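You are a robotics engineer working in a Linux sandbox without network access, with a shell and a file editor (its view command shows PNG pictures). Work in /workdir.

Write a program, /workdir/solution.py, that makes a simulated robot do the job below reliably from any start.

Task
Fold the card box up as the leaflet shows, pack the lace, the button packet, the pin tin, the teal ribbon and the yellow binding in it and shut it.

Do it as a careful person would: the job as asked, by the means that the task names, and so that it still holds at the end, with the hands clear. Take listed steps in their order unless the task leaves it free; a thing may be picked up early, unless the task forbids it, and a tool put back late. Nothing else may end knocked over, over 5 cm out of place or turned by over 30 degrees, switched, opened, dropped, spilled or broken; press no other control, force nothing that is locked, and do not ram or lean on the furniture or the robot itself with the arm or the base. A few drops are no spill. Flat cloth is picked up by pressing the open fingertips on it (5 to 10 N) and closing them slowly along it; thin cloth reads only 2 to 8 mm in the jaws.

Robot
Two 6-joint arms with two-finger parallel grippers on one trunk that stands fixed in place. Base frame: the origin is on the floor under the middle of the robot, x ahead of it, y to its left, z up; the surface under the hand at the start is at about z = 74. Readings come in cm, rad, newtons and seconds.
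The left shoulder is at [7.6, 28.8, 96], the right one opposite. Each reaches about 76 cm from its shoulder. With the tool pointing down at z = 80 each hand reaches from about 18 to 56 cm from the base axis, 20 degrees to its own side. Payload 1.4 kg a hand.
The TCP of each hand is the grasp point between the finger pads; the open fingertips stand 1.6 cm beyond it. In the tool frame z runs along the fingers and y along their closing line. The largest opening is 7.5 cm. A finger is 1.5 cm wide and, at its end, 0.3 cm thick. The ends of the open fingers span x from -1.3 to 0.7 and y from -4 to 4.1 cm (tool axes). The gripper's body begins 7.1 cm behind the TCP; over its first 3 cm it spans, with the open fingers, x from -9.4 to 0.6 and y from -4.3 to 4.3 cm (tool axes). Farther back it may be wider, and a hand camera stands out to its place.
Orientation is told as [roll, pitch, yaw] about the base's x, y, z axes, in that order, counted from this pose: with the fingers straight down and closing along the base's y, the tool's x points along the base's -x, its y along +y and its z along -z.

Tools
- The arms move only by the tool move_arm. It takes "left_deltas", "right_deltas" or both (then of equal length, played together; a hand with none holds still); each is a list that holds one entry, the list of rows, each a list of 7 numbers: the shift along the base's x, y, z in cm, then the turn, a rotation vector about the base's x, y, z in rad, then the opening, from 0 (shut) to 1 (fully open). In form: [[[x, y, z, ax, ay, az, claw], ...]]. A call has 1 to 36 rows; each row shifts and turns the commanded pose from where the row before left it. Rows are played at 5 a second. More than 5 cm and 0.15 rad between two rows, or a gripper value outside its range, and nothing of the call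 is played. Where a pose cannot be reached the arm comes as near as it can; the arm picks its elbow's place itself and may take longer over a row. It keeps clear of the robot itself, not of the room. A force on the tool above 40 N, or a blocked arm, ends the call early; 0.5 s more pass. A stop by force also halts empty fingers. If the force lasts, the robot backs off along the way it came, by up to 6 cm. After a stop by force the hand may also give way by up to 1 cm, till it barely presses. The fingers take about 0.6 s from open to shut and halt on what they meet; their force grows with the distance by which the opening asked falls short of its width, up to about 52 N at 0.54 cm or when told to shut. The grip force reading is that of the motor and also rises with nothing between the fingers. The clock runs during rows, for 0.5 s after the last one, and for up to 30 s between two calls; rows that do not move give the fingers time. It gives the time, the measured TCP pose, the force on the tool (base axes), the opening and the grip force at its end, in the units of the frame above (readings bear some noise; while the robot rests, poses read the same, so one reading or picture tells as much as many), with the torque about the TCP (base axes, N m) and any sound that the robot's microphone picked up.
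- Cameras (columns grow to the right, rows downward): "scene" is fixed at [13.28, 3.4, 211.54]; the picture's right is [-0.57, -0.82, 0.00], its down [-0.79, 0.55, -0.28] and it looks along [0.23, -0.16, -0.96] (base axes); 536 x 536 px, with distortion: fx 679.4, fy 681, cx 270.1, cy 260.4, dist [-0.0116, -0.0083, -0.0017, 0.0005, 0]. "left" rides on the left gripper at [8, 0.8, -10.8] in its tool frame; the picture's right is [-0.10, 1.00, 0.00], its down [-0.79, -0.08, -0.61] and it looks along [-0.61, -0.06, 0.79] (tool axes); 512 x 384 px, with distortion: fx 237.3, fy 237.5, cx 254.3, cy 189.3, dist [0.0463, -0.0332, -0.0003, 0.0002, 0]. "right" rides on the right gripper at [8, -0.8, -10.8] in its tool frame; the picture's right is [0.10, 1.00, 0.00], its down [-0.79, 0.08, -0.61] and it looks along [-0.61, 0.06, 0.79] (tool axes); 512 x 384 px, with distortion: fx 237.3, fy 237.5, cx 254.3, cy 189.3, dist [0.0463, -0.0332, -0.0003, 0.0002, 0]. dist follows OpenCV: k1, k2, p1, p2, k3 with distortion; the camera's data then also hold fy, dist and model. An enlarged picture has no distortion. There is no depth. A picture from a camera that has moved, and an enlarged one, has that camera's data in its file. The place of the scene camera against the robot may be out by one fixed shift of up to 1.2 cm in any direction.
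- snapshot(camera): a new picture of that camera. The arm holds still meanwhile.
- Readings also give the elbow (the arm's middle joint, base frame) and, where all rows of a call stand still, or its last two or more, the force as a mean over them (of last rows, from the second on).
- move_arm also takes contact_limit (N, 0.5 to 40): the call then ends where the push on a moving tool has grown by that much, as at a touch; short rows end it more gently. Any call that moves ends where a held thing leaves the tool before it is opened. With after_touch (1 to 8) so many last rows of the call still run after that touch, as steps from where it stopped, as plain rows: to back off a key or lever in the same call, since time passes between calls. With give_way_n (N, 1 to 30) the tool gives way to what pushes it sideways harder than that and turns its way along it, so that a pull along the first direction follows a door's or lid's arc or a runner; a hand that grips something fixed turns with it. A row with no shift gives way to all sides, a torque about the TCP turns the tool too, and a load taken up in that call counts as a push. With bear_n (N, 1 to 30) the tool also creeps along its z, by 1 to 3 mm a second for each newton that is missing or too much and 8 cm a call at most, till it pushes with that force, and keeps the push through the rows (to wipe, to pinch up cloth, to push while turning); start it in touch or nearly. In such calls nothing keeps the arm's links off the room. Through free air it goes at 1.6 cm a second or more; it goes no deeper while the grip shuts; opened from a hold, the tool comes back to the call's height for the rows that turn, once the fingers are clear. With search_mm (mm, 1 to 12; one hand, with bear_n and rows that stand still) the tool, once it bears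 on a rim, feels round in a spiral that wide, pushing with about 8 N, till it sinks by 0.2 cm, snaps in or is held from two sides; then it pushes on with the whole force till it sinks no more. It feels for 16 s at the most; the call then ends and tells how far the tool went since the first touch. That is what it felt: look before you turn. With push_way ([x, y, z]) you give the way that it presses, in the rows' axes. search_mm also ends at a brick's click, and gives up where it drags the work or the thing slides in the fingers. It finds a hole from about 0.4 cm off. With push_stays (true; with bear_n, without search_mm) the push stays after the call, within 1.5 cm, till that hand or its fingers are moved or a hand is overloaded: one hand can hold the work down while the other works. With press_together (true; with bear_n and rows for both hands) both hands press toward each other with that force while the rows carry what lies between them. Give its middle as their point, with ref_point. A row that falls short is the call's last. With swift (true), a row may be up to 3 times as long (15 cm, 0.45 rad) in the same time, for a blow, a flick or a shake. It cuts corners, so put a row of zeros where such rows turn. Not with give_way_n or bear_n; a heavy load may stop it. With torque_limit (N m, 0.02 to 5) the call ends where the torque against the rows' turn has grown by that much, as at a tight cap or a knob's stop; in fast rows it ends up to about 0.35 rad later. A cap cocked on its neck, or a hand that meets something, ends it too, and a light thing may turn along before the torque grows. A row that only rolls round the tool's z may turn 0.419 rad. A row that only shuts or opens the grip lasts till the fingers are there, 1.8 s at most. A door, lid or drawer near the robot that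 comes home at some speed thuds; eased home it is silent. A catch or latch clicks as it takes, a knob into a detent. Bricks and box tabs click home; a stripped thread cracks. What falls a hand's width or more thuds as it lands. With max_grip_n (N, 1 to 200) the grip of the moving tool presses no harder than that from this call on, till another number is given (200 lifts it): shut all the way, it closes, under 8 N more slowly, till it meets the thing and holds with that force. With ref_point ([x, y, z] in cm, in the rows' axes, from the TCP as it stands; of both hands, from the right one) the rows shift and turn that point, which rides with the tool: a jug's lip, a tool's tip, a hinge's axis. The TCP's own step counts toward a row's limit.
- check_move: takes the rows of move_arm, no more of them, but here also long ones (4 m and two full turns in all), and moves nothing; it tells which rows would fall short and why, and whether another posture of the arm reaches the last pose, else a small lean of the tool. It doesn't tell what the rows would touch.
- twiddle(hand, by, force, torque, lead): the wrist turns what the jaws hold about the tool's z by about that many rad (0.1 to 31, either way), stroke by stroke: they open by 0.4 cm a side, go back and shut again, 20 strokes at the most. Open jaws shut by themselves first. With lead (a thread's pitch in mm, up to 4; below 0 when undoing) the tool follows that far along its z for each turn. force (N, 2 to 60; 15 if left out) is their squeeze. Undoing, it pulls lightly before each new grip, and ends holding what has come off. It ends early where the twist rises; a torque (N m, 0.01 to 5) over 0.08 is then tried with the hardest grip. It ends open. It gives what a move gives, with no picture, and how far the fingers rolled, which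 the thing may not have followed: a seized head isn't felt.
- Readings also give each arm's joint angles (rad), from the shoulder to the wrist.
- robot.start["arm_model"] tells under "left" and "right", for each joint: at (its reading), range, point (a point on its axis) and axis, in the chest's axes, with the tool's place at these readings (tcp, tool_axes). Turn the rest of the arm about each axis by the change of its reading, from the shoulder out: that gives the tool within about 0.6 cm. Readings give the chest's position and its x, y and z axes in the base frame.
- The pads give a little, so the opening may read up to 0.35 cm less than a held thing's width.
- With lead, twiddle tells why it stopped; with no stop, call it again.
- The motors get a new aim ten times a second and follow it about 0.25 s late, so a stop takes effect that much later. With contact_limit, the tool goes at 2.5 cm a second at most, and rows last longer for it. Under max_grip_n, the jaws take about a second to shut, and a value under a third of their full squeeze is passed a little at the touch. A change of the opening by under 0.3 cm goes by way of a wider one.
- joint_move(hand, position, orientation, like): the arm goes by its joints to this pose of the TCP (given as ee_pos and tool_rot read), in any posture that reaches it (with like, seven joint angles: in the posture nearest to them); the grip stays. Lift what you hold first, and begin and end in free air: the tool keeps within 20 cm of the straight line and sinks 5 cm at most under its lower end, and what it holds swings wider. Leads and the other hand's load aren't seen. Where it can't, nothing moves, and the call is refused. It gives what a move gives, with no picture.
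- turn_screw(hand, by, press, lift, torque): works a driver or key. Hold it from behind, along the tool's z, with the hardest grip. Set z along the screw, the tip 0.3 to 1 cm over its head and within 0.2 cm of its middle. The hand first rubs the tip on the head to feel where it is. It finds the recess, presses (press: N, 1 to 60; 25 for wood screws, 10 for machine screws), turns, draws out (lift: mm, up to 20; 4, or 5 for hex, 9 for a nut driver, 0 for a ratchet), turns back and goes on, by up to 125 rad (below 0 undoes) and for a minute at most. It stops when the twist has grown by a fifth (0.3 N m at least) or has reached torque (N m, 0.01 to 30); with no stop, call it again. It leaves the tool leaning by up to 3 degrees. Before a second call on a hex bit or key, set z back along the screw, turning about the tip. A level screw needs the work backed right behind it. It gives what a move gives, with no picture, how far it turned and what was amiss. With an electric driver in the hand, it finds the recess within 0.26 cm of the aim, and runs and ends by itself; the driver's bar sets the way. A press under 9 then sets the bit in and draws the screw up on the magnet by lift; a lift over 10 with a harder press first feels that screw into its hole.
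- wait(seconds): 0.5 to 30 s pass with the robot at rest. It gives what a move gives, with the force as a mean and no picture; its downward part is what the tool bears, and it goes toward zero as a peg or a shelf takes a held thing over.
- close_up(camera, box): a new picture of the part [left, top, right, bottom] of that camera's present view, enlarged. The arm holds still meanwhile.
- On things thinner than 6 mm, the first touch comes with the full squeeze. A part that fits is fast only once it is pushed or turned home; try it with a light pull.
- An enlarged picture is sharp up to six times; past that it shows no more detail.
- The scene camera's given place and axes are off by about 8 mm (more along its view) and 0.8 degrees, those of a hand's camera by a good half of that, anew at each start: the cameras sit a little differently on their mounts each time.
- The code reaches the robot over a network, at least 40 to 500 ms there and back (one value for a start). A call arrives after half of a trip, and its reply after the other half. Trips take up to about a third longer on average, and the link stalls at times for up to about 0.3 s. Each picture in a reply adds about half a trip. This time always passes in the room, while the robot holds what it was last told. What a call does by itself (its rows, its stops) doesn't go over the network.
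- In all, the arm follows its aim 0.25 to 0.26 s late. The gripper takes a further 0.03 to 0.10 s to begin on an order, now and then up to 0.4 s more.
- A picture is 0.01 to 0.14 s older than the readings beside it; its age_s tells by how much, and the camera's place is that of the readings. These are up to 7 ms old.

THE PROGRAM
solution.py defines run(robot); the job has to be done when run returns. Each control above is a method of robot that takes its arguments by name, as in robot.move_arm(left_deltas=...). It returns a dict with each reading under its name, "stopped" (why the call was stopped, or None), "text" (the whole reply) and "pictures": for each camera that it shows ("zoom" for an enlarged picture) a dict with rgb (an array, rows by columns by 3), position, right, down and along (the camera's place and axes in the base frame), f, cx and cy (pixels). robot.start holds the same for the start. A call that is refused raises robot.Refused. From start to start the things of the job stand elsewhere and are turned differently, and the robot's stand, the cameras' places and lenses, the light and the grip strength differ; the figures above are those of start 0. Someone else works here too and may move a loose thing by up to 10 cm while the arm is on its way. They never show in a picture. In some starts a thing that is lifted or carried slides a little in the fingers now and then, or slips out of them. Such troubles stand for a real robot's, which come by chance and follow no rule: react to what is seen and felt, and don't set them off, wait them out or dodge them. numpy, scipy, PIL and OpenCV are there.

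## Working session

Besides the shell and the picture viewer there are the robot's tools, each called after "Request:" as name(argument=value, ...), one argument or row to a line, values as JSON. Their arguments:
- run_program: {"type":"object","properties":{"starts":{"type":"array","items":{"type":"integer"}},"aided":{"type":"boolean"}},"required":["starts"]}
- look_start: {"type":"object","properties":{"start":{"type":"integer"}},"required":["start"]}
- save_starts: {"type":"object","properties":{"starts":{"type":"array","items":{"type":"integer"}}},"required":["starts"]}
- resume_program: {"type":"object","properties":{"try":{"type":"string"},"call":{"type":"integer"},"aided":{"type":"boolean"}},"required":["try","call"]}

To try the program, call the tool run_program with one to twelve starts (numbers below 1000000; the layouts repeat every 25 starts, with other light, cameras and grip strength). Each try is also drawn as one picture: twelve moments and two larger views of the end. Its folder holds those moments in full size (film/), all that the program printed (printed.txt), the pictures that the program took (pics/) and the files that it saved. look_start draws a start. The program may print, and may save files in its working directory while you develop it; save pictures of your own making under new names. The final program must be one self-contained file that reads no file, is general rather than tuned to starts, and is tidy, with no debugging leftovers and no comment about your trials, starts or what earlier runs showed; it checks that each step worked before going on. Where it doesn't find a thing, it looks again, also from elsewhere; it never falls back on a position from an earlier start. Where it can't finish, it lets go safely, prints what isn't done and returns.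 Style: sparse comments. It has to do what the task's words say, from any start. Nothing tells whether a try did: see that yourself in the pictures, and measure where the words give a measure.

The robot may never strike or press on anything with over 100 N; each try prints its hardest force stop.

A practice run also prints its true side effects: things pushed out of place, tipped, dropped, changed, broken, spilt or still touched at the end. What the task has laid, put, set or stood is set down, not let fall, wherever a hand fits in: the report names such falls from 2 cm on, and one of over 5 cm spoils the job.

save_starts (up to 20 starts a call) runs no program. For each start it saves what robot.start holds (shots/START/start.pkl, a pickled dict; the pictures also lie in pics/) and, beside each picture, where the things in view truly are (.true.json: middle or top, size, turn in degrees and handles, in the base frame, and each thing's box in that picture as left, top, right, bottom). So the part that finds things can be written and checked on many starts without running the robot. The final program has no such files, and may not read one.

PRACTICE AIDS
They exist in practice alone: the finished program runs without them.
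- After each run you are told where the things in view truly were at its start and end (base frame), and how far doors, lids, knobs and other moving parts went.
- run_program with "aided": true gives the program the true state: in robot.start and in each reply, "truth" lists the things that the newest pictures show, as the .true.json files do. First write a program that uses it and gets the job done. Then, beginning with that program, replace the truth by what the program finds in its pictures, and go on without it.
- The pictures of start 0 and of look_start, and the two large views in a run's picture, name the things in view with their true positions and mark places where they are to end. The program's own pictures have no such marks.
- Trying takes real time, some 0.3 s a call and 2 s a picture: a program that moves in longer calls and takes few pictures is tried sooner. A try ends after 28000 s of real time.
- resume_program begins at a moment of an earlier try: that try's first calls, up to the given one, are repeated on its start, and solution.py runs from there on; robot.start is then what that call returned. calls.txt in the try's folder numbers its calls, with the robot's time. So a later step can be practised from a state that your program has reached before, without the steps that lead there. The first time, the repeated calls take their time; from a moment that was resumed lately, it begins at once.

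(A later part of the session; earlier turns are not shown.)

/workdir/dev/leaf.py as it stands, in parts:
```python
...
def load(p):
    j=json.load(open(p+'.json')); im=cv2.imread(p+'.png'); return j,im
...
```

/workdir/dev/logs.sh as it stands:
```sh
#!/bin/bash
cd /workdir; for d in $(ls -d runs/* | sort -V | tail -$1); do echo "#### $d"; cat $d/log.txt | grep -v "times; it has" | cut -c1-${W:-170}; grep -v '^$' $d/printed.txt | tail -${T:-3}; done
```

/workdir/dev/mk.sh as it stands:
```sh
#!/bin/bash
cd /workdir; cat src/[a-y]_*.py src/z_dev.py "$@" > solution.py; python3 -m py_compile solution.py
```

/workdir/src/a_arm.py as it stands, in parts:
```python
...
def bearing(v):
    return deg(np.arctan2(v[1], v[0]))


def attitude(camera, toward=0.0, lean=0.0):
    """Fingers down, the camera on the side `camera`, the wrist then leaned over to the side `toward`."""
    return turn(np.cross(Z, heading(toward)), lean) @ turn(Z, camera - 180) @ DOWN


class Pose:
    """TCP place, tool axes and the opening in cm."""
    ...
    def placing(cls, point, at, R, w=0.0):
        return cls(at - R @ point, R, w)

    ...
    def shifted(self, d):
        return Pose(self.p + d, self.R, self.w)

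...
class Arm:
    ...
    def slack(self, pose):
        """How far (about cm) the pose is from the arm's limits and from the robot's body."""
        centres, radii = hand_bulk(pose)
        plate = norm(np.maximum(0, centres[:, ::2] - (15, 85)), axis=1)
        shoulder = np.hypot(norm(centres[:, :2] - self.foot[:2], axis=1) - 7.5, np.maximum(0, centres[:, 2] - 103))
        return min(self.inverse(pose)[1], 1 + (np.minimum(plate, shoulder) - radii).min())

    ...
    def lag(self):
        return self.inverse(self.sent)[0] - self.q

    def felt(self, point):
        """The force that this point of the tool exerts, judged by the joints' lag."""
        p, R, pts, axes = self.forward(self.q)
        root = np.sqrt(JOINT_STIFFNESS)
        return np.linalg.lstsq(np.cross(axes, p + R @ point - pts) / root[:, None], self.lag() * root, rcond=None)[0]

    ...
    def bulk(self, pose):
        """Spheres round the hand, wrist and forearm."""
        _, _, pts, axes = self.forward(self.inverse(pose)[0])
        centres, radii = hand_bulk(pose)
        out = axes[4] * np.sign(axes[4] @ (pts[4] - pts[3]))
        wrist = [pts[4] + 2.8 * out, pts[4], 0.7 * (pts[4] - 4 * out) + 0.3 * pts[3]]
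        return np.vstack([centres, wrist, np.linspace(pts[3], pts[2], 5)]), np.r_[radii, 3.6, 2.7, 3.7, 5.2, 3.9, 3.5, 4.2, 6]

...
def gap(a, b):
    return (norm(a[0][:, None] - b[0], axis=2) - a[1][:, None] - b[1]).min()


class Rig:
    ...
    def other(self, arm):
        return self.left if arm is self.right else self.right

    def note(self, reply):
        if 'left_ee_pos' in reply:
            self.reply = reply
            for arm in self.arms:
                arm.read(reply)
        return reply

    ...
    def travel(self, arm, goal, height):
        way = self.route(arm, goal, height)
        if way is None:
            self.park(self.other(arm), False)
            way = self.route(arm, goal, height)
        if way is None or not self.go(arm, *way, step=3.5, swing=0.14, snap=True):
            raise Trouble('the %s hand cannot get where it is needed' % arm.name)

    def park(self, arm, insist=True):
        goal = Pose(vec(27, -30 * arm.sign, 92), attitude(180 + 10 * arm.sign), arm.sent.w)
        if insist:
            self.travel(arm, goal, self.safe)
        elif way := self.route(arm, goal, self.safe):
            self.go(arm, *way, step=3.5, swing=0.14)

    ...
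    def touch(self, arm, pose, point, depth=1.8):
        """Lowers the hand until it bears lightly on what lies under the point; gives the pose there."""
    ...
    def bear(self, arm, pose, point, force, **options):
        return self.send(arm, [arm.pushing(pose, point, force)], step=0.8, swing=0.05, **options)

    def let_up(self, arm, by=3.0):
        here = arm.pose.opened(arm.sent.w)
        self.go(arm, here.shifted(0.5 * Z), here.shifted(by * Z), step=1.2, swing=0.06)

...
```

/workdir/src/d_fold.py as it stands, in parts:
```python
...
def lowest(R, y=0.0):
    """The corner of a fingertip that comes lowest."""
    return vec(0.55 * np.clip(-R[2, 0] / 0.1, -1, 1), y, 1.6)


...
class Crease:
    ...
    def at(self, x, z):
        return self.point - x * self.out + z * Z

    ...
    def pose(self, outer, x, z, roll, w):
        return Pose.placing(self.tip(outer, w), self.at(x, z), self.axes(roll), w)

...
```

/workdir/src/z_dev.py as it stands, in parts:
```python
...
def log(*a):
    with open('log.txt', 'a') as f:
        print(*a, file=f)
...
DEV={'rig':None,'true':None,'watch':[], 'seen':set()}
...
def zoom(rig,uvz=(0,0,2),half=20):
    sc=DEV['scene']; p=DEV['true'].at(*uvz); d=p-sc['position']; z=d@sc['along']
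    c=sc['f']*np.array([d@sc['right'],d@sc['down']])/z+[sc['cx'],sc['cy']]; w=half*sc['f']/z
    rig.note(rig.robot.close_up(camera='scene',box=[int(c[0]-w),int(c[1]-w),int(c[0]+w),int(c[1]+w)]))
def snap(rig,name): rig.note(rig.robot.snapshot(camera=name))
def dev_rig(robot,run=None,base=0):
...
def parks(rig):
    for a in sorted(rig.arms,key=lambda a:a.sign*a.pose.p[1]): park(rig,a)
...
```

View /tmp/a.png

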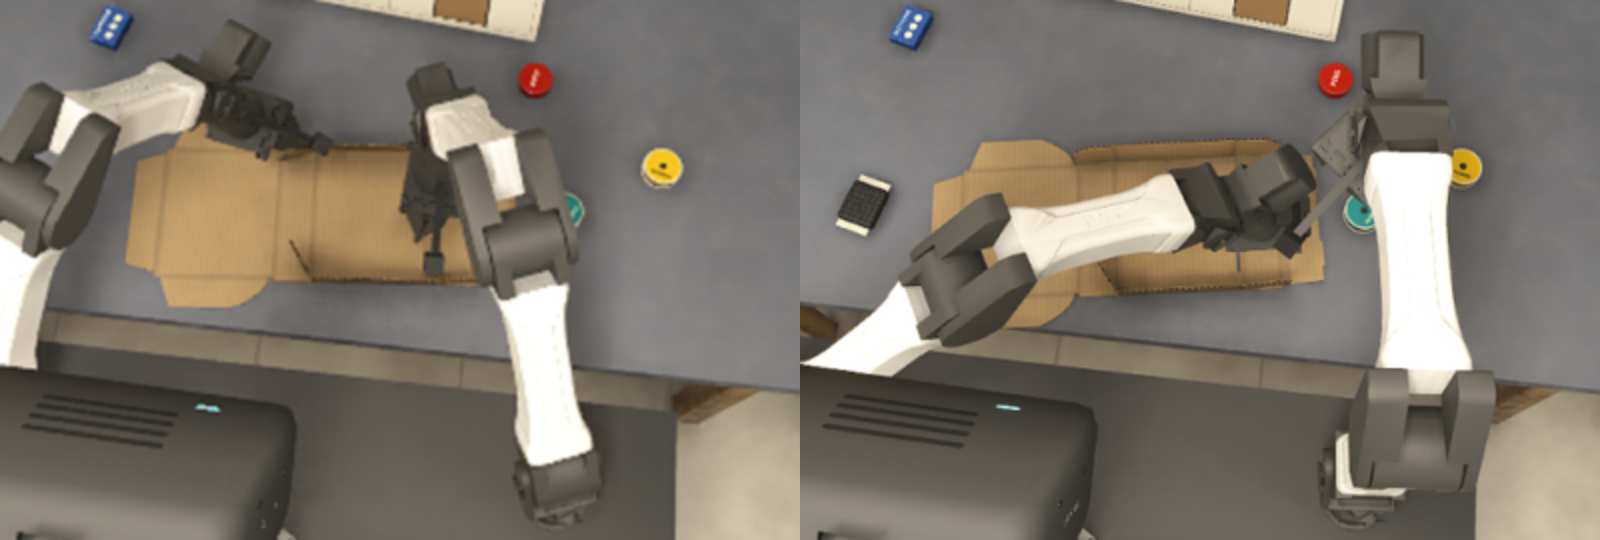

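```bash
cd /workdir; cat > dev/h2.py <<'E'
def run(robot):
  try:
    rig=dev_rig(robot); box=DEV['true']; rng=np.random.default_rng(int(box.origin[0]*10)); data=[]
    parks(rig); snap(rig,'scene'); zoom(rig,(0,7,0),32); pics=[]
    def keep(p): return {k:v for k,v in p.items()}
    for arm in rig.arms:
        n=0
        while n<10:
            p=box.at(rng.uniform(-12,12),rng.uniform(-7,7) if rng.random()<.6 else rng.uniform(17,25),.3); home=bearing(arm.foot-p)
            R=attitude(home+rng.uniform(-110,110),rng.uniform(0,360),rng.uniform(0,30)); pose=Pose.placing(lowest(R),p,R)
            if arm.slack(pose)<2 or arm.slack(pose.shifted(5*Z))<2 or p[0]>54 or gap(arm.bulk(pose),rig.other(arm).bulk(rig.other(arm).pose))<4: continue
            rig.travel(arm,pose.shifted(3*Z),82); n+=1
            r=rig.note(robot.snapshot(camera=arm.name)); d=dict(arm=arm.name,pic=r['pictures'][arm.name],q=arm.q,reading=vars(arm.reading),lag=arm.lag(),box=dict(vars(box)))
            t=rig.touch(arm,pose,lowest(R)); d['z']=t.at(lowest(R))[2]-74.3; d['point']=lowest(R); d['Ft']=arm.felt(lowest(R))
            if n<=3:
                rig.bear(arm,t,lowest(R),-20*Z); r=rig.note(robot.snapshot(camera=arm.name))
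                d['loaded']=dict(arm=arm.name,pic=r['pictures'][arm.name],q=arm.q,reading=vars(arm.reading),lag=arm.lag(),box=dict(vars(box)))
            rig.let_up(arm,3); data.append(d); log(arm.name,p,'dz %.2f'%d['z'],d['Ft'])
        rig.park(arm)
    pickle.dump((data,robot.start),open('cal.pkl','wb'))
  except Trouble as e: log(e)
E
dev/mk.sh dev/h2.py
```

```text
(no output)
```

Request:
run_program(
  starts=[14,0,6,9],
  aided=true,
)

```text
start 14: the program ran to its end; ended at 208 s after 130 calls; force stops 0; side effects: none; picture: runs/053_start14/film.png
truly, at the start (base frame, cm): card box middle [40.1, -4.6, 74.1], turned 10.0 degrees; lace middle [35.9, 34.5, 74.9], turned 166.0 degrees; card box inside top [40.1, -4.4, 74.3], turned 10.0 degrees; button packet middle [62.3, 33.9, 74.9], turned -16.0 degrees; pin tin middle [60.5, -25.9, 74.9], turned -12.0 degrees; teal ribbon middle [42.0, -30.7, 74.9], turned 151.0 degrees; yellow binding middle [49.5, -43.3, 74.9], turned 73.0 degrees; card box left back ear middle [26.9, 3.7, 74.1], turned to 0.0 degrees (shut 90.0, open 0.0); card box left lid wing middle [26.0, 14.1, 74.1], turned to 0.0 degrees (shut 90.0, open 0.0); card box back wall middle [38.2, 5.8, 74.1], turned to -0.0 degrees (shut 90.0, open 0.0); card box left side middle [28.7, -6.6, 74.1], turned to 0.0 degrees (shut 90.0, open 0.0); card box lid middle [36.4, 15.7, 74.1], turned to 0.0 degrees (shut 90.0, open 0.0); card box left front ear middle [30.6, -17.2, 74.1], turned to -0.0 degrees (shut 90.0, open 0.0); card box front wall middle [42.0, -15.0, 74.1], turned to -0.0 degrees (shut 90.0, open 0.0); card box wall top middle [42.5, -17.7, 74.1], turned to -0.0 degrees (shut 90.0, open 0.0); card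 box lid flap middle [34.7, 25.2, 74.1], turned to 0.0 degrees (shut 90.0, open 0.0)
truly, at the end (base frame, cm): card box middle [40.6, -4.9, 74.1], turned 10.0 degrees; lace middle [35.9, 34.5, 74.9], turned 166.0 degrees; card box inside top [40.5, -4.7, 74.3], turned 10.0 degrees; button packet middle [62.3, 33.9, 74.9], turned -16.0 degrees; pin tin middle [60.5, -25.9, 74.9], turned -12.0 degrees; teal ribbon middle [42.0, -30.7, 74.9], turned 151.0 degrees; yellow binding middle [49.5, -43.3, 74.9], turned 73.0 degrees; card box lid flap middle [35.3, 24.9, 74.2], turned to 0.1 degrees (shut 90.0, open 0.0); card box left front ear middle [31.1, -17.5, 74.2], turned to 0.0 degrees (shut 90.0, open 0.0); card box left lid wing middle [26.5, 13.9, 74.2], turned to 0.0 degrees (shut 90.0, open 0.0); card box lid middle [37.0, 15.4, 74.2], turned to -0.0 degrees (shut 90.0, open 0.0); card box inner wall middle [43.4, -20.7, 74.2], turned to -0.0 degrees (shut 90.0, open 0.0); card box wall top middle [42.9, -18.0, 74.2], turned to 0.0 degrees (shut 90.0, open 0.0); card box front wall middle [42.4, -15.3, 74.2], turned to 0.0 degrees (shut 90.0, open 0.0); card box right lid wing middle [47.3, 17.6, 74.2], turned to 0.0 degrees (shut 90.0, open 0.0); card box left side middle [29.2, -6.9, 74.2], turned to 0.0 degrees (shut 90.0, open 0.0)
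truly, parts that move: card box left back ear turns from 90 (shut) to 0 (open) degrees: 0 at the start, 0 to 0.1 on the way, 0.1 at the end; card box left lid wing turns from 90 (shut) to 0 (open) degrees: 0 at the start, -0.1 to 0.2 on the way, 0 at the end; card box back wall turns from 90 (shut) to 0 (open) degrees: -0 at the start, -0.1 to 0.1 on the way, 0 at the end; card box left side turns from 90 (shut) to 0 (open) degrees: 0 at the start, 0 to 0.1 on the way, 0 at the end; card box lid turns from 90 (shut) to 0 (open) degrees: 0 at the start, -0.1 to 0.1 on the way, -0 at the end; card box left front ear turns from 90 (shut) to 0 (open) degrees: -0 at the start, -0 to -0 on the way, 0 at the end; card box front wall turns from 90 (shut) to 0 (open) degrees: -0 at the start, -0 to 0.1 on the way, 0 at the end; card box wall top turns from 90 (shut) to 0 (open) degrees: -0 at the start, -0 to -0 on the way, 0 at the end

start 0: the program ran to its end; ended at 220 s after 141 calls; force stops 0; side effects: none; picture: runs/053_start0/film.png
truly, at the start (base frame, cm): card box middle [48.7, -11.3, 74.1], turned 39.0 degrees; lace middle [51.1, 27.0, 74.9], turned 42.0 degrees; card box inside top [48.6, -11.2, 74.3], turned 39.0 degrees; button packet middle [61.8, 9.2, 74.9], turned -35.0 degrees; pin tin middle [64.5, -29.8, 74.9], turned 90.0 degrees; teal ribbon middle [36.5, -30.5, 74.9], turned 99.0 degrees; yellow binding middle [51.0, -45.5, 74.9], turned -67.0 degrees; card box lid middle [35.8, 4.8, 74.1], turned to -0.0 degrees (shut 90.0, open 0.0); card box lid flap middle [29.8, 12.3, 74.1], turned to 0.0 degrees (shut 90.0, open 0.0); card box left lid wing middle [27.4, -1.6, 74.1], turned to 0.0 degrees (shut 90.0, open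 0.0); card box right lid wing middle [43.8, 11.6, 74.1], turned to 0.0 degrees (shut 90.0, open 0.0); card box left side middle [39.6, -18.6, 74.1], turned to 0.0 degrees (shut 90.0, open 0.0); card box back wall middle [42.1, -3.1, 74.1], turned to -0.0 degrees (shut 90.0, open 0.0); card box left back ear middle [33.1, -10.3, 74.1], turned to 0.0 degrees (shut 90.0, open 0.0); card box left front ear middle [46.4, -26.9, 74.1], turned to -0.0 degrees (shut 90.0, open 0.0); card box right back ear middle [51.1, 4.1, 74.1], turned to 0.0 degrees (shut 90.0, open 0.0)
truly, at the end (base frame, cm): card box middle [49.2, -11.6, 74.2], turned 38.0 degrees; lace middle [51.1, 27.0, 74.9], turned 42.0 degrees; card box inside top [49.1, -11.5, 74.3], turned 38.0 degrees; button packet middle [61.8, 9.2, 74.9], turned -35.0 degrees; pin tin middle [64.5, -29.8, 74.9], turned 90.0 degrees; teal ribbon middle [36.5, -30.5, 74.9], turned 99.0 degrees; yellow binding middle [51.0, -45.5, 74.9], turned -67.0 degrees; card box left side middle [40.2, -18.8, 74.2], turned to 0.0 degrees (shut 90.0, open 0.0); card box lid flap middle [30.5, 12.1, 74.2], turned to 0.1 degrees (shut 90.0, open 0.0); card box left front ear middle [46.8, -27.2, 74.2], turned to 0.1 degrees (shut 90.0, open 0.0); card box left back ear middle [33.7, -10.5, 74.2], turned to 0.1 degrees (shut 90.0, open 0.0); card box right lid wing middle [44.6, 11.4, 74.2], turned to 0.1 degrees (shut 90.0, open 0.0); card box lid middle [36.5, 4.6, 74.1], turned to 0.0 degrees (shut 90.0, open 0.0); card box left lid wing middle [28.0, -1.7, 74.2], turned to 0.0 degrees (shut 90.0, open 0.0); card box front wall middle [55.8, -19.9, 74.2], turned to 0.0 degrees (shut 90.0, open 0.0); card box back wall middle [42.7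, -3.3, 74.2], turned to -0.0 degrees (shut 90.0, open 0.0)
truly, parts that move: card box lid turns from 90 (shut) to 0 (open) degrees: -0 at the start, -0 to 0.1 on the way, 0 at the end; card box lid flap turns from 90 (shut) to 0 (open) degrees: 0 at the start, 0 to 0.1 on the way, 0.1 at the end; card box left lid wing turns from 90 (shut) to 0 (open) degrees: 0 at the start, 0 to 0.1 on the way, 0 at the end; card box right lid wing turns from 90 (shut) to 0 (open) degrees: 0 at the start, 0 to 0.1 on the way, 0.1 at the end; card box left side turns from 90 (shut) to 0 (open) degrees: 0 at the start, -0.1 to 0 on the way, 0 at the end; card box back wall turns from 90 (shut) to 0 (open) degrees: -0 at the start, -0.1 to -0 on the way, -0 at the end; card box left back ear turns from 90 (shut) to 0 (open) degrees: 0 at the start, 0 to 0.1 on the way, 0.1 at the end; card box left front ear turns from 90 (shut) to 0 (open) degrees: -0 at the start, -0 to 0.1 on the way, 0.1 at the end

start 6: the program ran to its end; ended at 328 s after 143 calls; force stops 0; side effects: none; picture: runs/053_start6/film.png
truly, at the start (base frame, cm): card box middle [49.2, -11.8, 74.1], turned 12.0 degrees; lace middle [51.3, 34.4, 74.9], turned -86.0 degrees; card box inside top [49.1, -11.7, 74.3], turned 12.0 degrees; button packet middle [71.0, 32.6, 74.9], turned -90.0 degrees; pin tin middle [39.0, -35.6, 74.9], turned 112.0 degrees; teal ribbon middle [61.4, -42.0, 74.9], turned 150.0 degrees; yellow binding middle [65.0, -32.3, 74.9], turned -24.0 degrees; card box left side middle [37.9, -14.2, 74.1], turned to 0.0 degrees (shut 90.0, open 0.0); card box left back ear middle [35.7, -3.9, 74.1], turned to 0.0 degrees (shut 90.0, open 0.0); card box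 left front ear middle [40.1, -24.7, 74.1], turned to -0.0 degrees (shut 90.0, open 0.0); card box left lid wing middle [34.5, 6.5, 74.1], turned to 0.0 degrees (shut 90.0, open 0.0); card box back wall middle [47.0, -1.5, 74.1], turned to -0.0 degrees (shut 90.0, open 0.0); card box front wall middle [51.4, -22.2, 74.1], turned to -0.0 degrees (shut 90.0, open 0.0); card box wall top middle [51.9, -24.9, 74.1], turned to -0.0 degrees (shut 90.0, open 0.0); card box inner wall middle [52.5, -27.5, 74.1], turned to 0.0 degrees (shut 90.0, open 0.0); card box lid flap middle [42.9, 17.7, 74.1], turned to 0.0 degrees (shut 90.0, open 0.0)
truly, at the end (base frame, cm): card box middle [49.3, -11.8, 74.1], turned 12.0 degrees; lace middle [51.3, 34.4, 74.9], turned -86.0 degrees; card box inside top [49.3, -11.6, 74.3], turned 12.0 degrees; button packet middle [71.0, 32.6, 74.9], turned -90.0 degrees; pin tin middle [39.0, -35.6, 74.9], turned 112.0 degrees; teal ribbon middle [61.4, -42.0, 74.9], turned 150.0 degrees; yellow binding middle [65.0, -32.3, 74.9], turned -24.0 degrees; card box left front ear middle [40.2, -24.7, 74.2], turned to 0.0 degrees (shut 90.0, open 0.0); card box left side middle [38.0, -14.1, 74.2], turned to 0.0 degrees (shut 90.0, open 0.0); card box lid flap middle [43.1, 17.8, 74.2], turned to 0.1 degrees (shut 90.0, open 0.0); card box left lid wing middle [34.7, 6.6, 74.2], turned to -0.0 degrees (shut 90.0, open 0.0); card box wall top middle [52.1, -24.8, 74.2], turned to -0.0 degrees (shut 90.0, open 0.0); card box front wall middle [51.5, -22.1, 74.2], turned to 0.0 degrees (shut 90.0, open 0.0); card box inner wall middle [52.6, -27.4, 74.2], turned to -0.0 degrees (shut 90.0, open 0.0); card box left back ear middle [35.8, -3.8, 74.2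], turned to 0.0 degrees (shut 90.0, open 0.0); card box lid middle [45.0, 8.4, 74.2], turned to -0.0 degrees (shut 90.0, open 0.0)
truly, parts that move: card box left side turns from 90 (shut) to 0 (open) degrees: 0 at the start, 0 to 0 on the way, 0 at the end; card box left back ear turns from 90 (shut) to 0 (open) degrees: 0 at the start, 0 to 0 on the way, 0 at the end; card box left front ear turns from 90 (shut) to 0 (open) degrees: -0 at the start, -0 to -0 on the way, 0 at the end; card box left lid wing turns from 90 (shut) to 0 (open) degrees: 0 at the start, -0.1 to 0.2 on the way, -0 at the end; card box back wall turns from 90 (shut) to 0 (open) degrees: -0 at the start, -0.1 to -0 on the way, 0 at the end; card box front wall turns from 90 (shut) to 0 (open) degrees: -0 at the start, -0 to -0 on the way, 0 at the end; card box wall top turns from 90 (shut) to 0 (open) degrees: -0 at the start, -0 to -0 on the way, -0 at the end; card box inner wall turns from 90 (shut) to 0 (open) degrees: 0 at the start, 0 to 0 on the way, -0 at the end

start 9: the program ran to its end; ended at 205 s after 133 calls; force stops 0; side effects: none; picture: runs/053_start9/film.png
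truly, at the start (base frame, cm): card box middle [45.8, -10.4, 74.1], turned -22.0 degrees; lace middle [43.8, 27.6, 74.9], turned 79.0 degrees; card box inside top [45.8, -10.3, 74.3], turned -22.0 degrees; button packet middle [56.3, 34.0, 74.9], turned -146.0 degrees; pin tin middle [53.2, -45.4, 74.9], turned 106.0 degrees; teal ribbon middle [40.0, -42.0, 74.9], turned -115.0 degrees; yellow binding middle [70.1, -27.9, 74.9], turned -177.0 degrees; card box left front ear middle [31.0, -15.9, 74.1], turned to -0.0 degrees (shut 90.0, open 0.0); card box left side middle [35.1, -6.0, 74.1], turned to 0.0 degrees (shut 90.0, open 0.0); card box front wall middle [41.7, -20.2, 74.1], turned to -0.0 degrees (shut 90.0, open 0.0); card box wall top middle [40.7, -22.7, 74.1], turned to -0.0 degrees (shut 90.0, open 0.0); card box inner wall middle [39.7, -25.2, 74.1], turned to 0.0 degrees (shut 90.0, open 0.0); card box left back ear middle [39.1, 3.7, 74.1], turned to 0.0 degrees (shut 90.0, open 0.0); card box right front ear middle [52.4, -24.8, 74.1], turned to -0.0 degrees (shut 90.0, open 0.0); card box back wall middle [49.8, -0.7, 74.1], turned to -0.0 degrees (shut 90.0, open 0.0); card box right side middle [56.5, -14.8, 74.1], turned to 0.0 degrees (shut 90.0, open 0.0)
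truly, at the end (base frame, cm): card box middle [46.0, -10.8, 74.1], turned -22.0 degrees; lace middle [43.8, 27.6, 74.9], turned 79.0 degrees; card box inside top [46.0, -10.6, 74.3], turned -22.0 degrees; button packet middle [56.3, 34.0, 74.9], turned -146.0 degrees; pin tin middle [53.2, -45.4, 74.9], turned 106.0 degrees; teal ribbon middle [40.0, -42.0, 74.9], turned -115.0 degrees; yellow binding middle [70.1, -27.9, 74.9], turned -177.0 degrees; card box inner wall middle [39.9, -25.6, 74.2], turned to -0.0 degrees (shut 90.0, open 0.0); card box left front ear middle [31.2, -16.3, 74.2], turned to 0.0 degrees (shut 90.0, open 0.0); card box wall top middle [40.9, -23.1, 74.2], turned to -0.0 degrees (shut 90.0, open 0.0); card box front wall middle [42.0, -20.6, 74.2], turned to 0.0 degrees (shut 90.0, open 0.0); card box left side middle [35.3, -6.4, 74.2], turned to 0.1 degrees (shut 90.0, open 0.0); card box left lid wing middle [44.1, 12.6, 74.2], turned to 0.0 degrees (shut 90.0, open 0.0); card box right front ear middle [52.6, -25.1, 74.2], turned to 0.0 degrees (shut 90.0, open 0.0); card box left back ear middle [39.3, 3.3, 74.2], turned to 0.2 degrees (shut 90.0, open 0.0); card box right side middle [56.7, -15.2, 74.2], turned to 0.0 degrees (shut 90.0, open 0.0)
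truly, parts that move: card box left front ear turns from 90 (shut) to 0 (open) degrees: -0 at the start, -0 to 0.1 on the way, 0 at the end; card box left side turns from 90 (shut) to 0 (open) degrees: 0 at the start, 0 to 0.1 on the way, 0.1 at the end; card box front wall turns from 90 (shut) to 0 (open) degrees: -0 at the start, -0 to -0 on the way, 0 at the end; card box wall top turns from 90 (shut) to 0 (open) degrees: -0 at the start, -0 to -0 on the way, -0 at the end; card box inner wall turns from 90 (shut) to 0 (open) degrees: 0 at the start, 0 to 0 on the way, -0 at the end; card box left back ear turns from 90 (shut) to 0 (open) degrees: 0 at the start, 0 to 0.2 on the way, 0.2 at the end; card box right front ear turns from 90 (shut) to 0 (open) degrees: -0 at the start, -0 to -0 on the way, 0 at the end; card box back wall turns from 90 (shut) to 0 (open) degrees: -0 at the start, -0 to 0.1 on the way, 0 at the end
```

```bash
cd /workdir; dev/logs.sh 4 | cut -c1-100
```

```text
#### runs/053_start0
left [39.34  3.28 74.3 ] dz -0.21 [ 0.42 -1.1  -2.91]
left [35.53  0.33 74.3 ] dz -0.16 [-0.32 -0.92 -2.24]
left [38.39  7.73 74.3 ] dz 0.19 [ 1.19 -0.24 -5.01]
left [29.64 -3.35 74.3 ] dz 0.26 [-0.55 -0.55 -3.83]
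left [27.58  1.63 74.3 ] dz 0.16 [ 3.19 -3.08 -9.11]
left [42.11 11.52 74.3 ] dz -0.08 [ 1.31 -0.61 -4.3 ]
left [37.55  3.28 74.3 ] dz -0.20 [ 0.91 -1.75 -4.11]
left [44.95  7.4  74.3 ] dz -0.05 [ 0.01 -0.56 -2.54]
left [40.62  6.67 74.3 ] dz 0.58 [ 0.84  0.33 -3.32]
left [43.31  8.91 74.3 ] dz -0.15 [ 0.15 -0.58 -2.54]
right [36.53  6.01 74.3 ] dz 0.14 [ 1.39  1.27 -4.25]
right [ 43.13 -20.37  74.3 ] dz -0.03 [ 0.22 -0.28 -3.28]
right [ 39.48 -17.91  74.3 ] dz -0.01 [ 0.33 -0.18 -3.87]
right [ 46.2  -16.96  74.3 ] dz -0.03 [ 0.67 -0.35 -3.05]
right [ 38.94 -11.11  74.3 ] dz 0.05 [ 0.45 -0.14 -3.83]
right [28.59 -3.09 74.3 ] dz 0.11 [ 2.74  0.83 -5.85]
right [ 37.7  -15.61  74.3 ] dz -0.21 [ 0.57  0.88 -3.82]
right [ 43.92 -15.46  74.3 ] dz -0.05 [ 0.06 -0.01 -2.63]
right [30.19  5.02 74.3 ] dz 0.26 [ 1.93  0.78 -5.  ]
right [33.7   6.43 74.3 ] dz 0.29 [ 1.2   0.3  -3.95]
#### runs/053_start6
left [50.39  6.92 74.3 ] dz 0.13 [ 0.78 -0.49 -3.05]
left [35.16 10.63 74.3 ] dz 0.08 [ 0.13  0.87 -3.68]
left [34.67 10.1  74.3 ] dz 0.06 [ 0.23 -0.81 -4.94]
left [42.99  7.95 74.3 ] dz 0.10 [ 0.31 -0.66 -3.48]
left [41.58  4.49 74.3 ] dz 0.18 [-0.07 -0.99 -3.3 ]
left [41.83 10.01 74.3 ] dz 0.05 [ 0.56  0.3  -3.36]
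left [45.03  7.3  74.3 ] dz 0.12 [ 0.98  0.08 -3.54]
left [38.34 10.55 74.3 ] dz 0.04 [ 0.92 -0.12 -4.66]
left [39.23 -6.9  74.3 ] dz 0.35 [ 0.92 -0.82 -3.91]
left [47.01 12.47 74.3 ] dz 0.07 [ 0.77  0.59 -3.08]
right [ 44.1  -15.18  74.3 ] dz 0.33 [ 2.39 -0.59 -5.3 ]
right [47.28  7.19 74.3 ] dz 0.39 [ 1.17  0.91 -3.16]
right [ 47.83 -13.79  74.3 ] dz -0.08 [-0.11  0.43 -2.1 ]
right [ 39.07 -20.05  74.3 ] dz -0.09 [ 0.31  0.2  -4.12]
right [ 52.64 -12.32  74.3 ] dz -0.18 [ 0.35  0.3  -1.82]
right [ 38.81 -13.44  74.3 ] dz 0.07 [-0.2  -0.07 -3.76]
right [33.15  7.35 74.3 ] dz 0.55 [ 0.14 -0.   -2.74]
right [51.32 -9.74 74.3 ] dz -0.04 [ 0.27  0.05 -2.13]
right [ 44.46 -14.69  74.3 ] dz 0.05 [ 1.19 -0.07 -4.15]
right [49.11 -9.39 74.3 ] dz 0.31 [ 0.03 -0.15 -1.81]
#### runs/053_start9
left [44.82 11.57 74.3 ] dz 0.30 [ 0.88 -1.46 -4.81]
left [ 53.62 -11.49  74.3 ] dz 2.12 [ 2.92 -3.38 -5.76]
left [37.21 -4.13 74.3 ] dz 1.15 [ 2.08 -3.23 -7.9 ]
left [46.82 15.34 74.3 ] dz -0.18 [ 0.2  -0.92 -2.14]
left [36.2  -6.74 74.3 ] dz 0.52 [ 0.28 -1.02 -4.1 ]
left [43.11  9.   74.3 ] dz 0.01 [ 0.18 -0.29 -2.93]
left [40.09 -4.95 74.3 ] dz 0.83 [ 1.51 -0.27 -3.69]
left [38.8 -9.5 74.3] dz 1.08 [ 0.92 -1.57 -4.78]
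left [37.77 -6.52 74.3 ] dz 0.93 [ 1.55 -0.68 -4.45]
left [47.96 -9.41 74.3 ] dz 1.39 [ 2.57 -1.56 -5.23]
right [39.83 -8.7  74.3 ] dz -0.26 [ 0.57  0.28 -2.79]
right [40.37 -2.96 74.3 ] dz 0.13 [-0.12  0.33 -3.05]
right [ 43.5  -13.76  74.3 ] dz 0.03 [-0.14  0.24 -3.03]
right [ 46.12 -14.31  74.3 ] dz -0.23 [ 0.19  0.41 -2.17]
right [ 46.48 -17.7   74.3 ] dz 0.17 [-0.36 -0.07 -3.08]
right [ 46.66 -17.75  74.3 ] dz -0.22 [ 0.2  0.2 -2.2]
right [ 49.45 -15.52  74.3 ] dz -0.20 [ 0.14  0.28 -1.98]
right [43.92 -7.34 74.3 ] dz 0.10 [-0.15  0.91 -2.83]
right [46.48 -6.04 74.3 ] dz -0.32 [ 0.08  0.29 -1.48]
right [47.91 -6.71 74.3 ] dz -0.03 [-0.07  0.23 -2.13]
#### runs/053_start14
NOTE ["left hand out of reach, approached as far as the arm can: row 3 (row 3: the arm would meet th
left [29.88 11.23 74.3 ] dz 0.06 [ 1.31 -0.75 -8.05]
NOTE ["left hand out of reach, approached as far as the arm can: row 2 (row 2: the arm would meet th
NOTE ["left hand out of reach, approached as far as the arm can: row 1 (row 1: the arm would meet th
left [25.75 15.53 74.3 ] dz 0.06 [0. 0. 0.]
left [35.01 13.24 74.3 ] dz -0.35 [-0.22  1.4   1.52]
left [38.37 12.89 74.3 ] dz 0.53 [ 0.23  1.06 -3.16]
left [46.76 14.14 74.3 ] dz -0.06 [-0.06  0.14 -0.8 ]
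left [43.06 18.12 74.3 ] dz 0.01 [-0.18  0.18 -1.27]
left [43.12 -2.64 74.3 ] dz -0.03 [-0.47  0.35  0.  ]
left [46.99 18.5  74.3 ] dz -0.08 [ 0.29  0.19 -1.06]
left [26.4  14.22 74.3 ] dz -0.07 [ 0.13 -0.44 -2.86]
left [32.45 -6.56 74.3 ] dz 0.22 [-0.22 -0.23 -1.8 ]
right [48.67 -5.67 74.3 ] dz 0.14 [ 1.65  0.82 -3.95]
right [36.66 -7.75 74.3 ] dz 0.15 [ 0.56  1.29 -5.44]
right [29.18 -0.14 74.3 ] dz 0.26 [-0.79  1.58 -4.98]
right [44.02 -7.7  74.3 ] dz 0.01 [ 0.54  0.29 -3.24]
right [42.33 -8.36 74.3 ] dz -0.08 [ 0.41 -0.12 -2.86]
right [49.19 -2.65 74.3 ] dz 0.14 [ 1.14  0.93 -3.44]
right [31.64 13.38 74.3 ] dz 0.22 [ 1.11  1.21 -3.64]
right [29.35 11.14 74.3 ] dz 0.12 [ 0.27  0.15 -2.79]
right [ 35.03 -10.61  74.3 ] dz 0.07 [ 3.07  2.59 -9.44]
right [ 42.58 -11.26  74.3 ] dz -0.12 [ 0.16 -0.08 -2.62]
```

```bash
cd /workdir; grep NOTE runs/053_start14/log.txt | cut -c1-250; cat runs/053_start9/pics/*left*.json | head -30 | cut -c1-600; python3 - <<'E'
import pickle,numpy as np
from PIL import Image
W=Image.new('RGB',(1600,1200))
for j,s in enumerate((14,0,6,9)):
    d,st=pickle.load(open('runs/053_start%d/cal.pkl'%s,'rb'))
    for k,i in enumerate((1,4,11,16)): W.paste(Image.fromarray(d[i]['pic']['rgb']).resize((400,300)),(k*400,j*300))
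W.save('/tmp/a.png'); print({k:(v if k!='rgb' else v.shape) for k,v in d[0]['pic'].items()})
E
```

```text
NOTE ['1.64 times; it has an f, cx and cy of its own']
NOTE ["left hand out of reach, approached as far as the arm can: row 3 (row 3: the arm would meet the robot's body; short by 0.5 cm and 0.017 rad)"]
NOTE ["left hand out of reach, approached as far as the arm can: row 2 (row 2: the arm would meet the robot's body; short by 0.4 cm and 0.0 rad)"]
NOTE ["left hand out of reach, approached as far as the arm can: row 1 (row 1: the arm would meet the robot's body; short by 0.7 cm and 0.017 rad)"]
{"position": [28.77, 47.02, 105.27], "right": [0.0989, 0.995, 0.0152], "down": [0.7824, -0.0872, 0.6166], "along": [0.6147, -0.0492, -0.7872], "f": 237.3, "cx": 254.3, "cy": 189.3, "fy": 237.5, "dist": [0.0463, -0.0332, -0.0003, 0.0002, 0], "model": "radial", "age_s": 0.118}{"position": [39.79, 6.96, 90.74], "right": [-0.8261, 0.5474, -0.134], "down": [0.4221, 0.7587, 0.4962], "along": [0.3732, 0.3533, -0.8578], "f": 237.3, "cx": 254.3, "cy": 189.3, "fy": 237.5, "dist": [0.0463, -0.0332, -0.0003, 0.0002, 0], "model": "radial", "age_s": 0.115}{"position": [39.55, 6.76, 87.3], "right": [-0.8241,
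{'position': array([39.79,  6.96, 90.74]), 'right': array([-0.8261,  0.5474, -0.134 ]), 'down': array([0.4221, 0.7587, 0.4962]), 'along': array([ 0.3732,  0.3533, -0.8578]), 'f': 237.3, 'cx': 254.3, 'cy': 189.3, 'fy': 237.5, 'dist': array([ 0.0463, -0.0332, -0.0003,  0.0002,  0.    ]), 'model': 'radial', 'age_s': 0.115, 'rgb': (384, 512, 3)}
```

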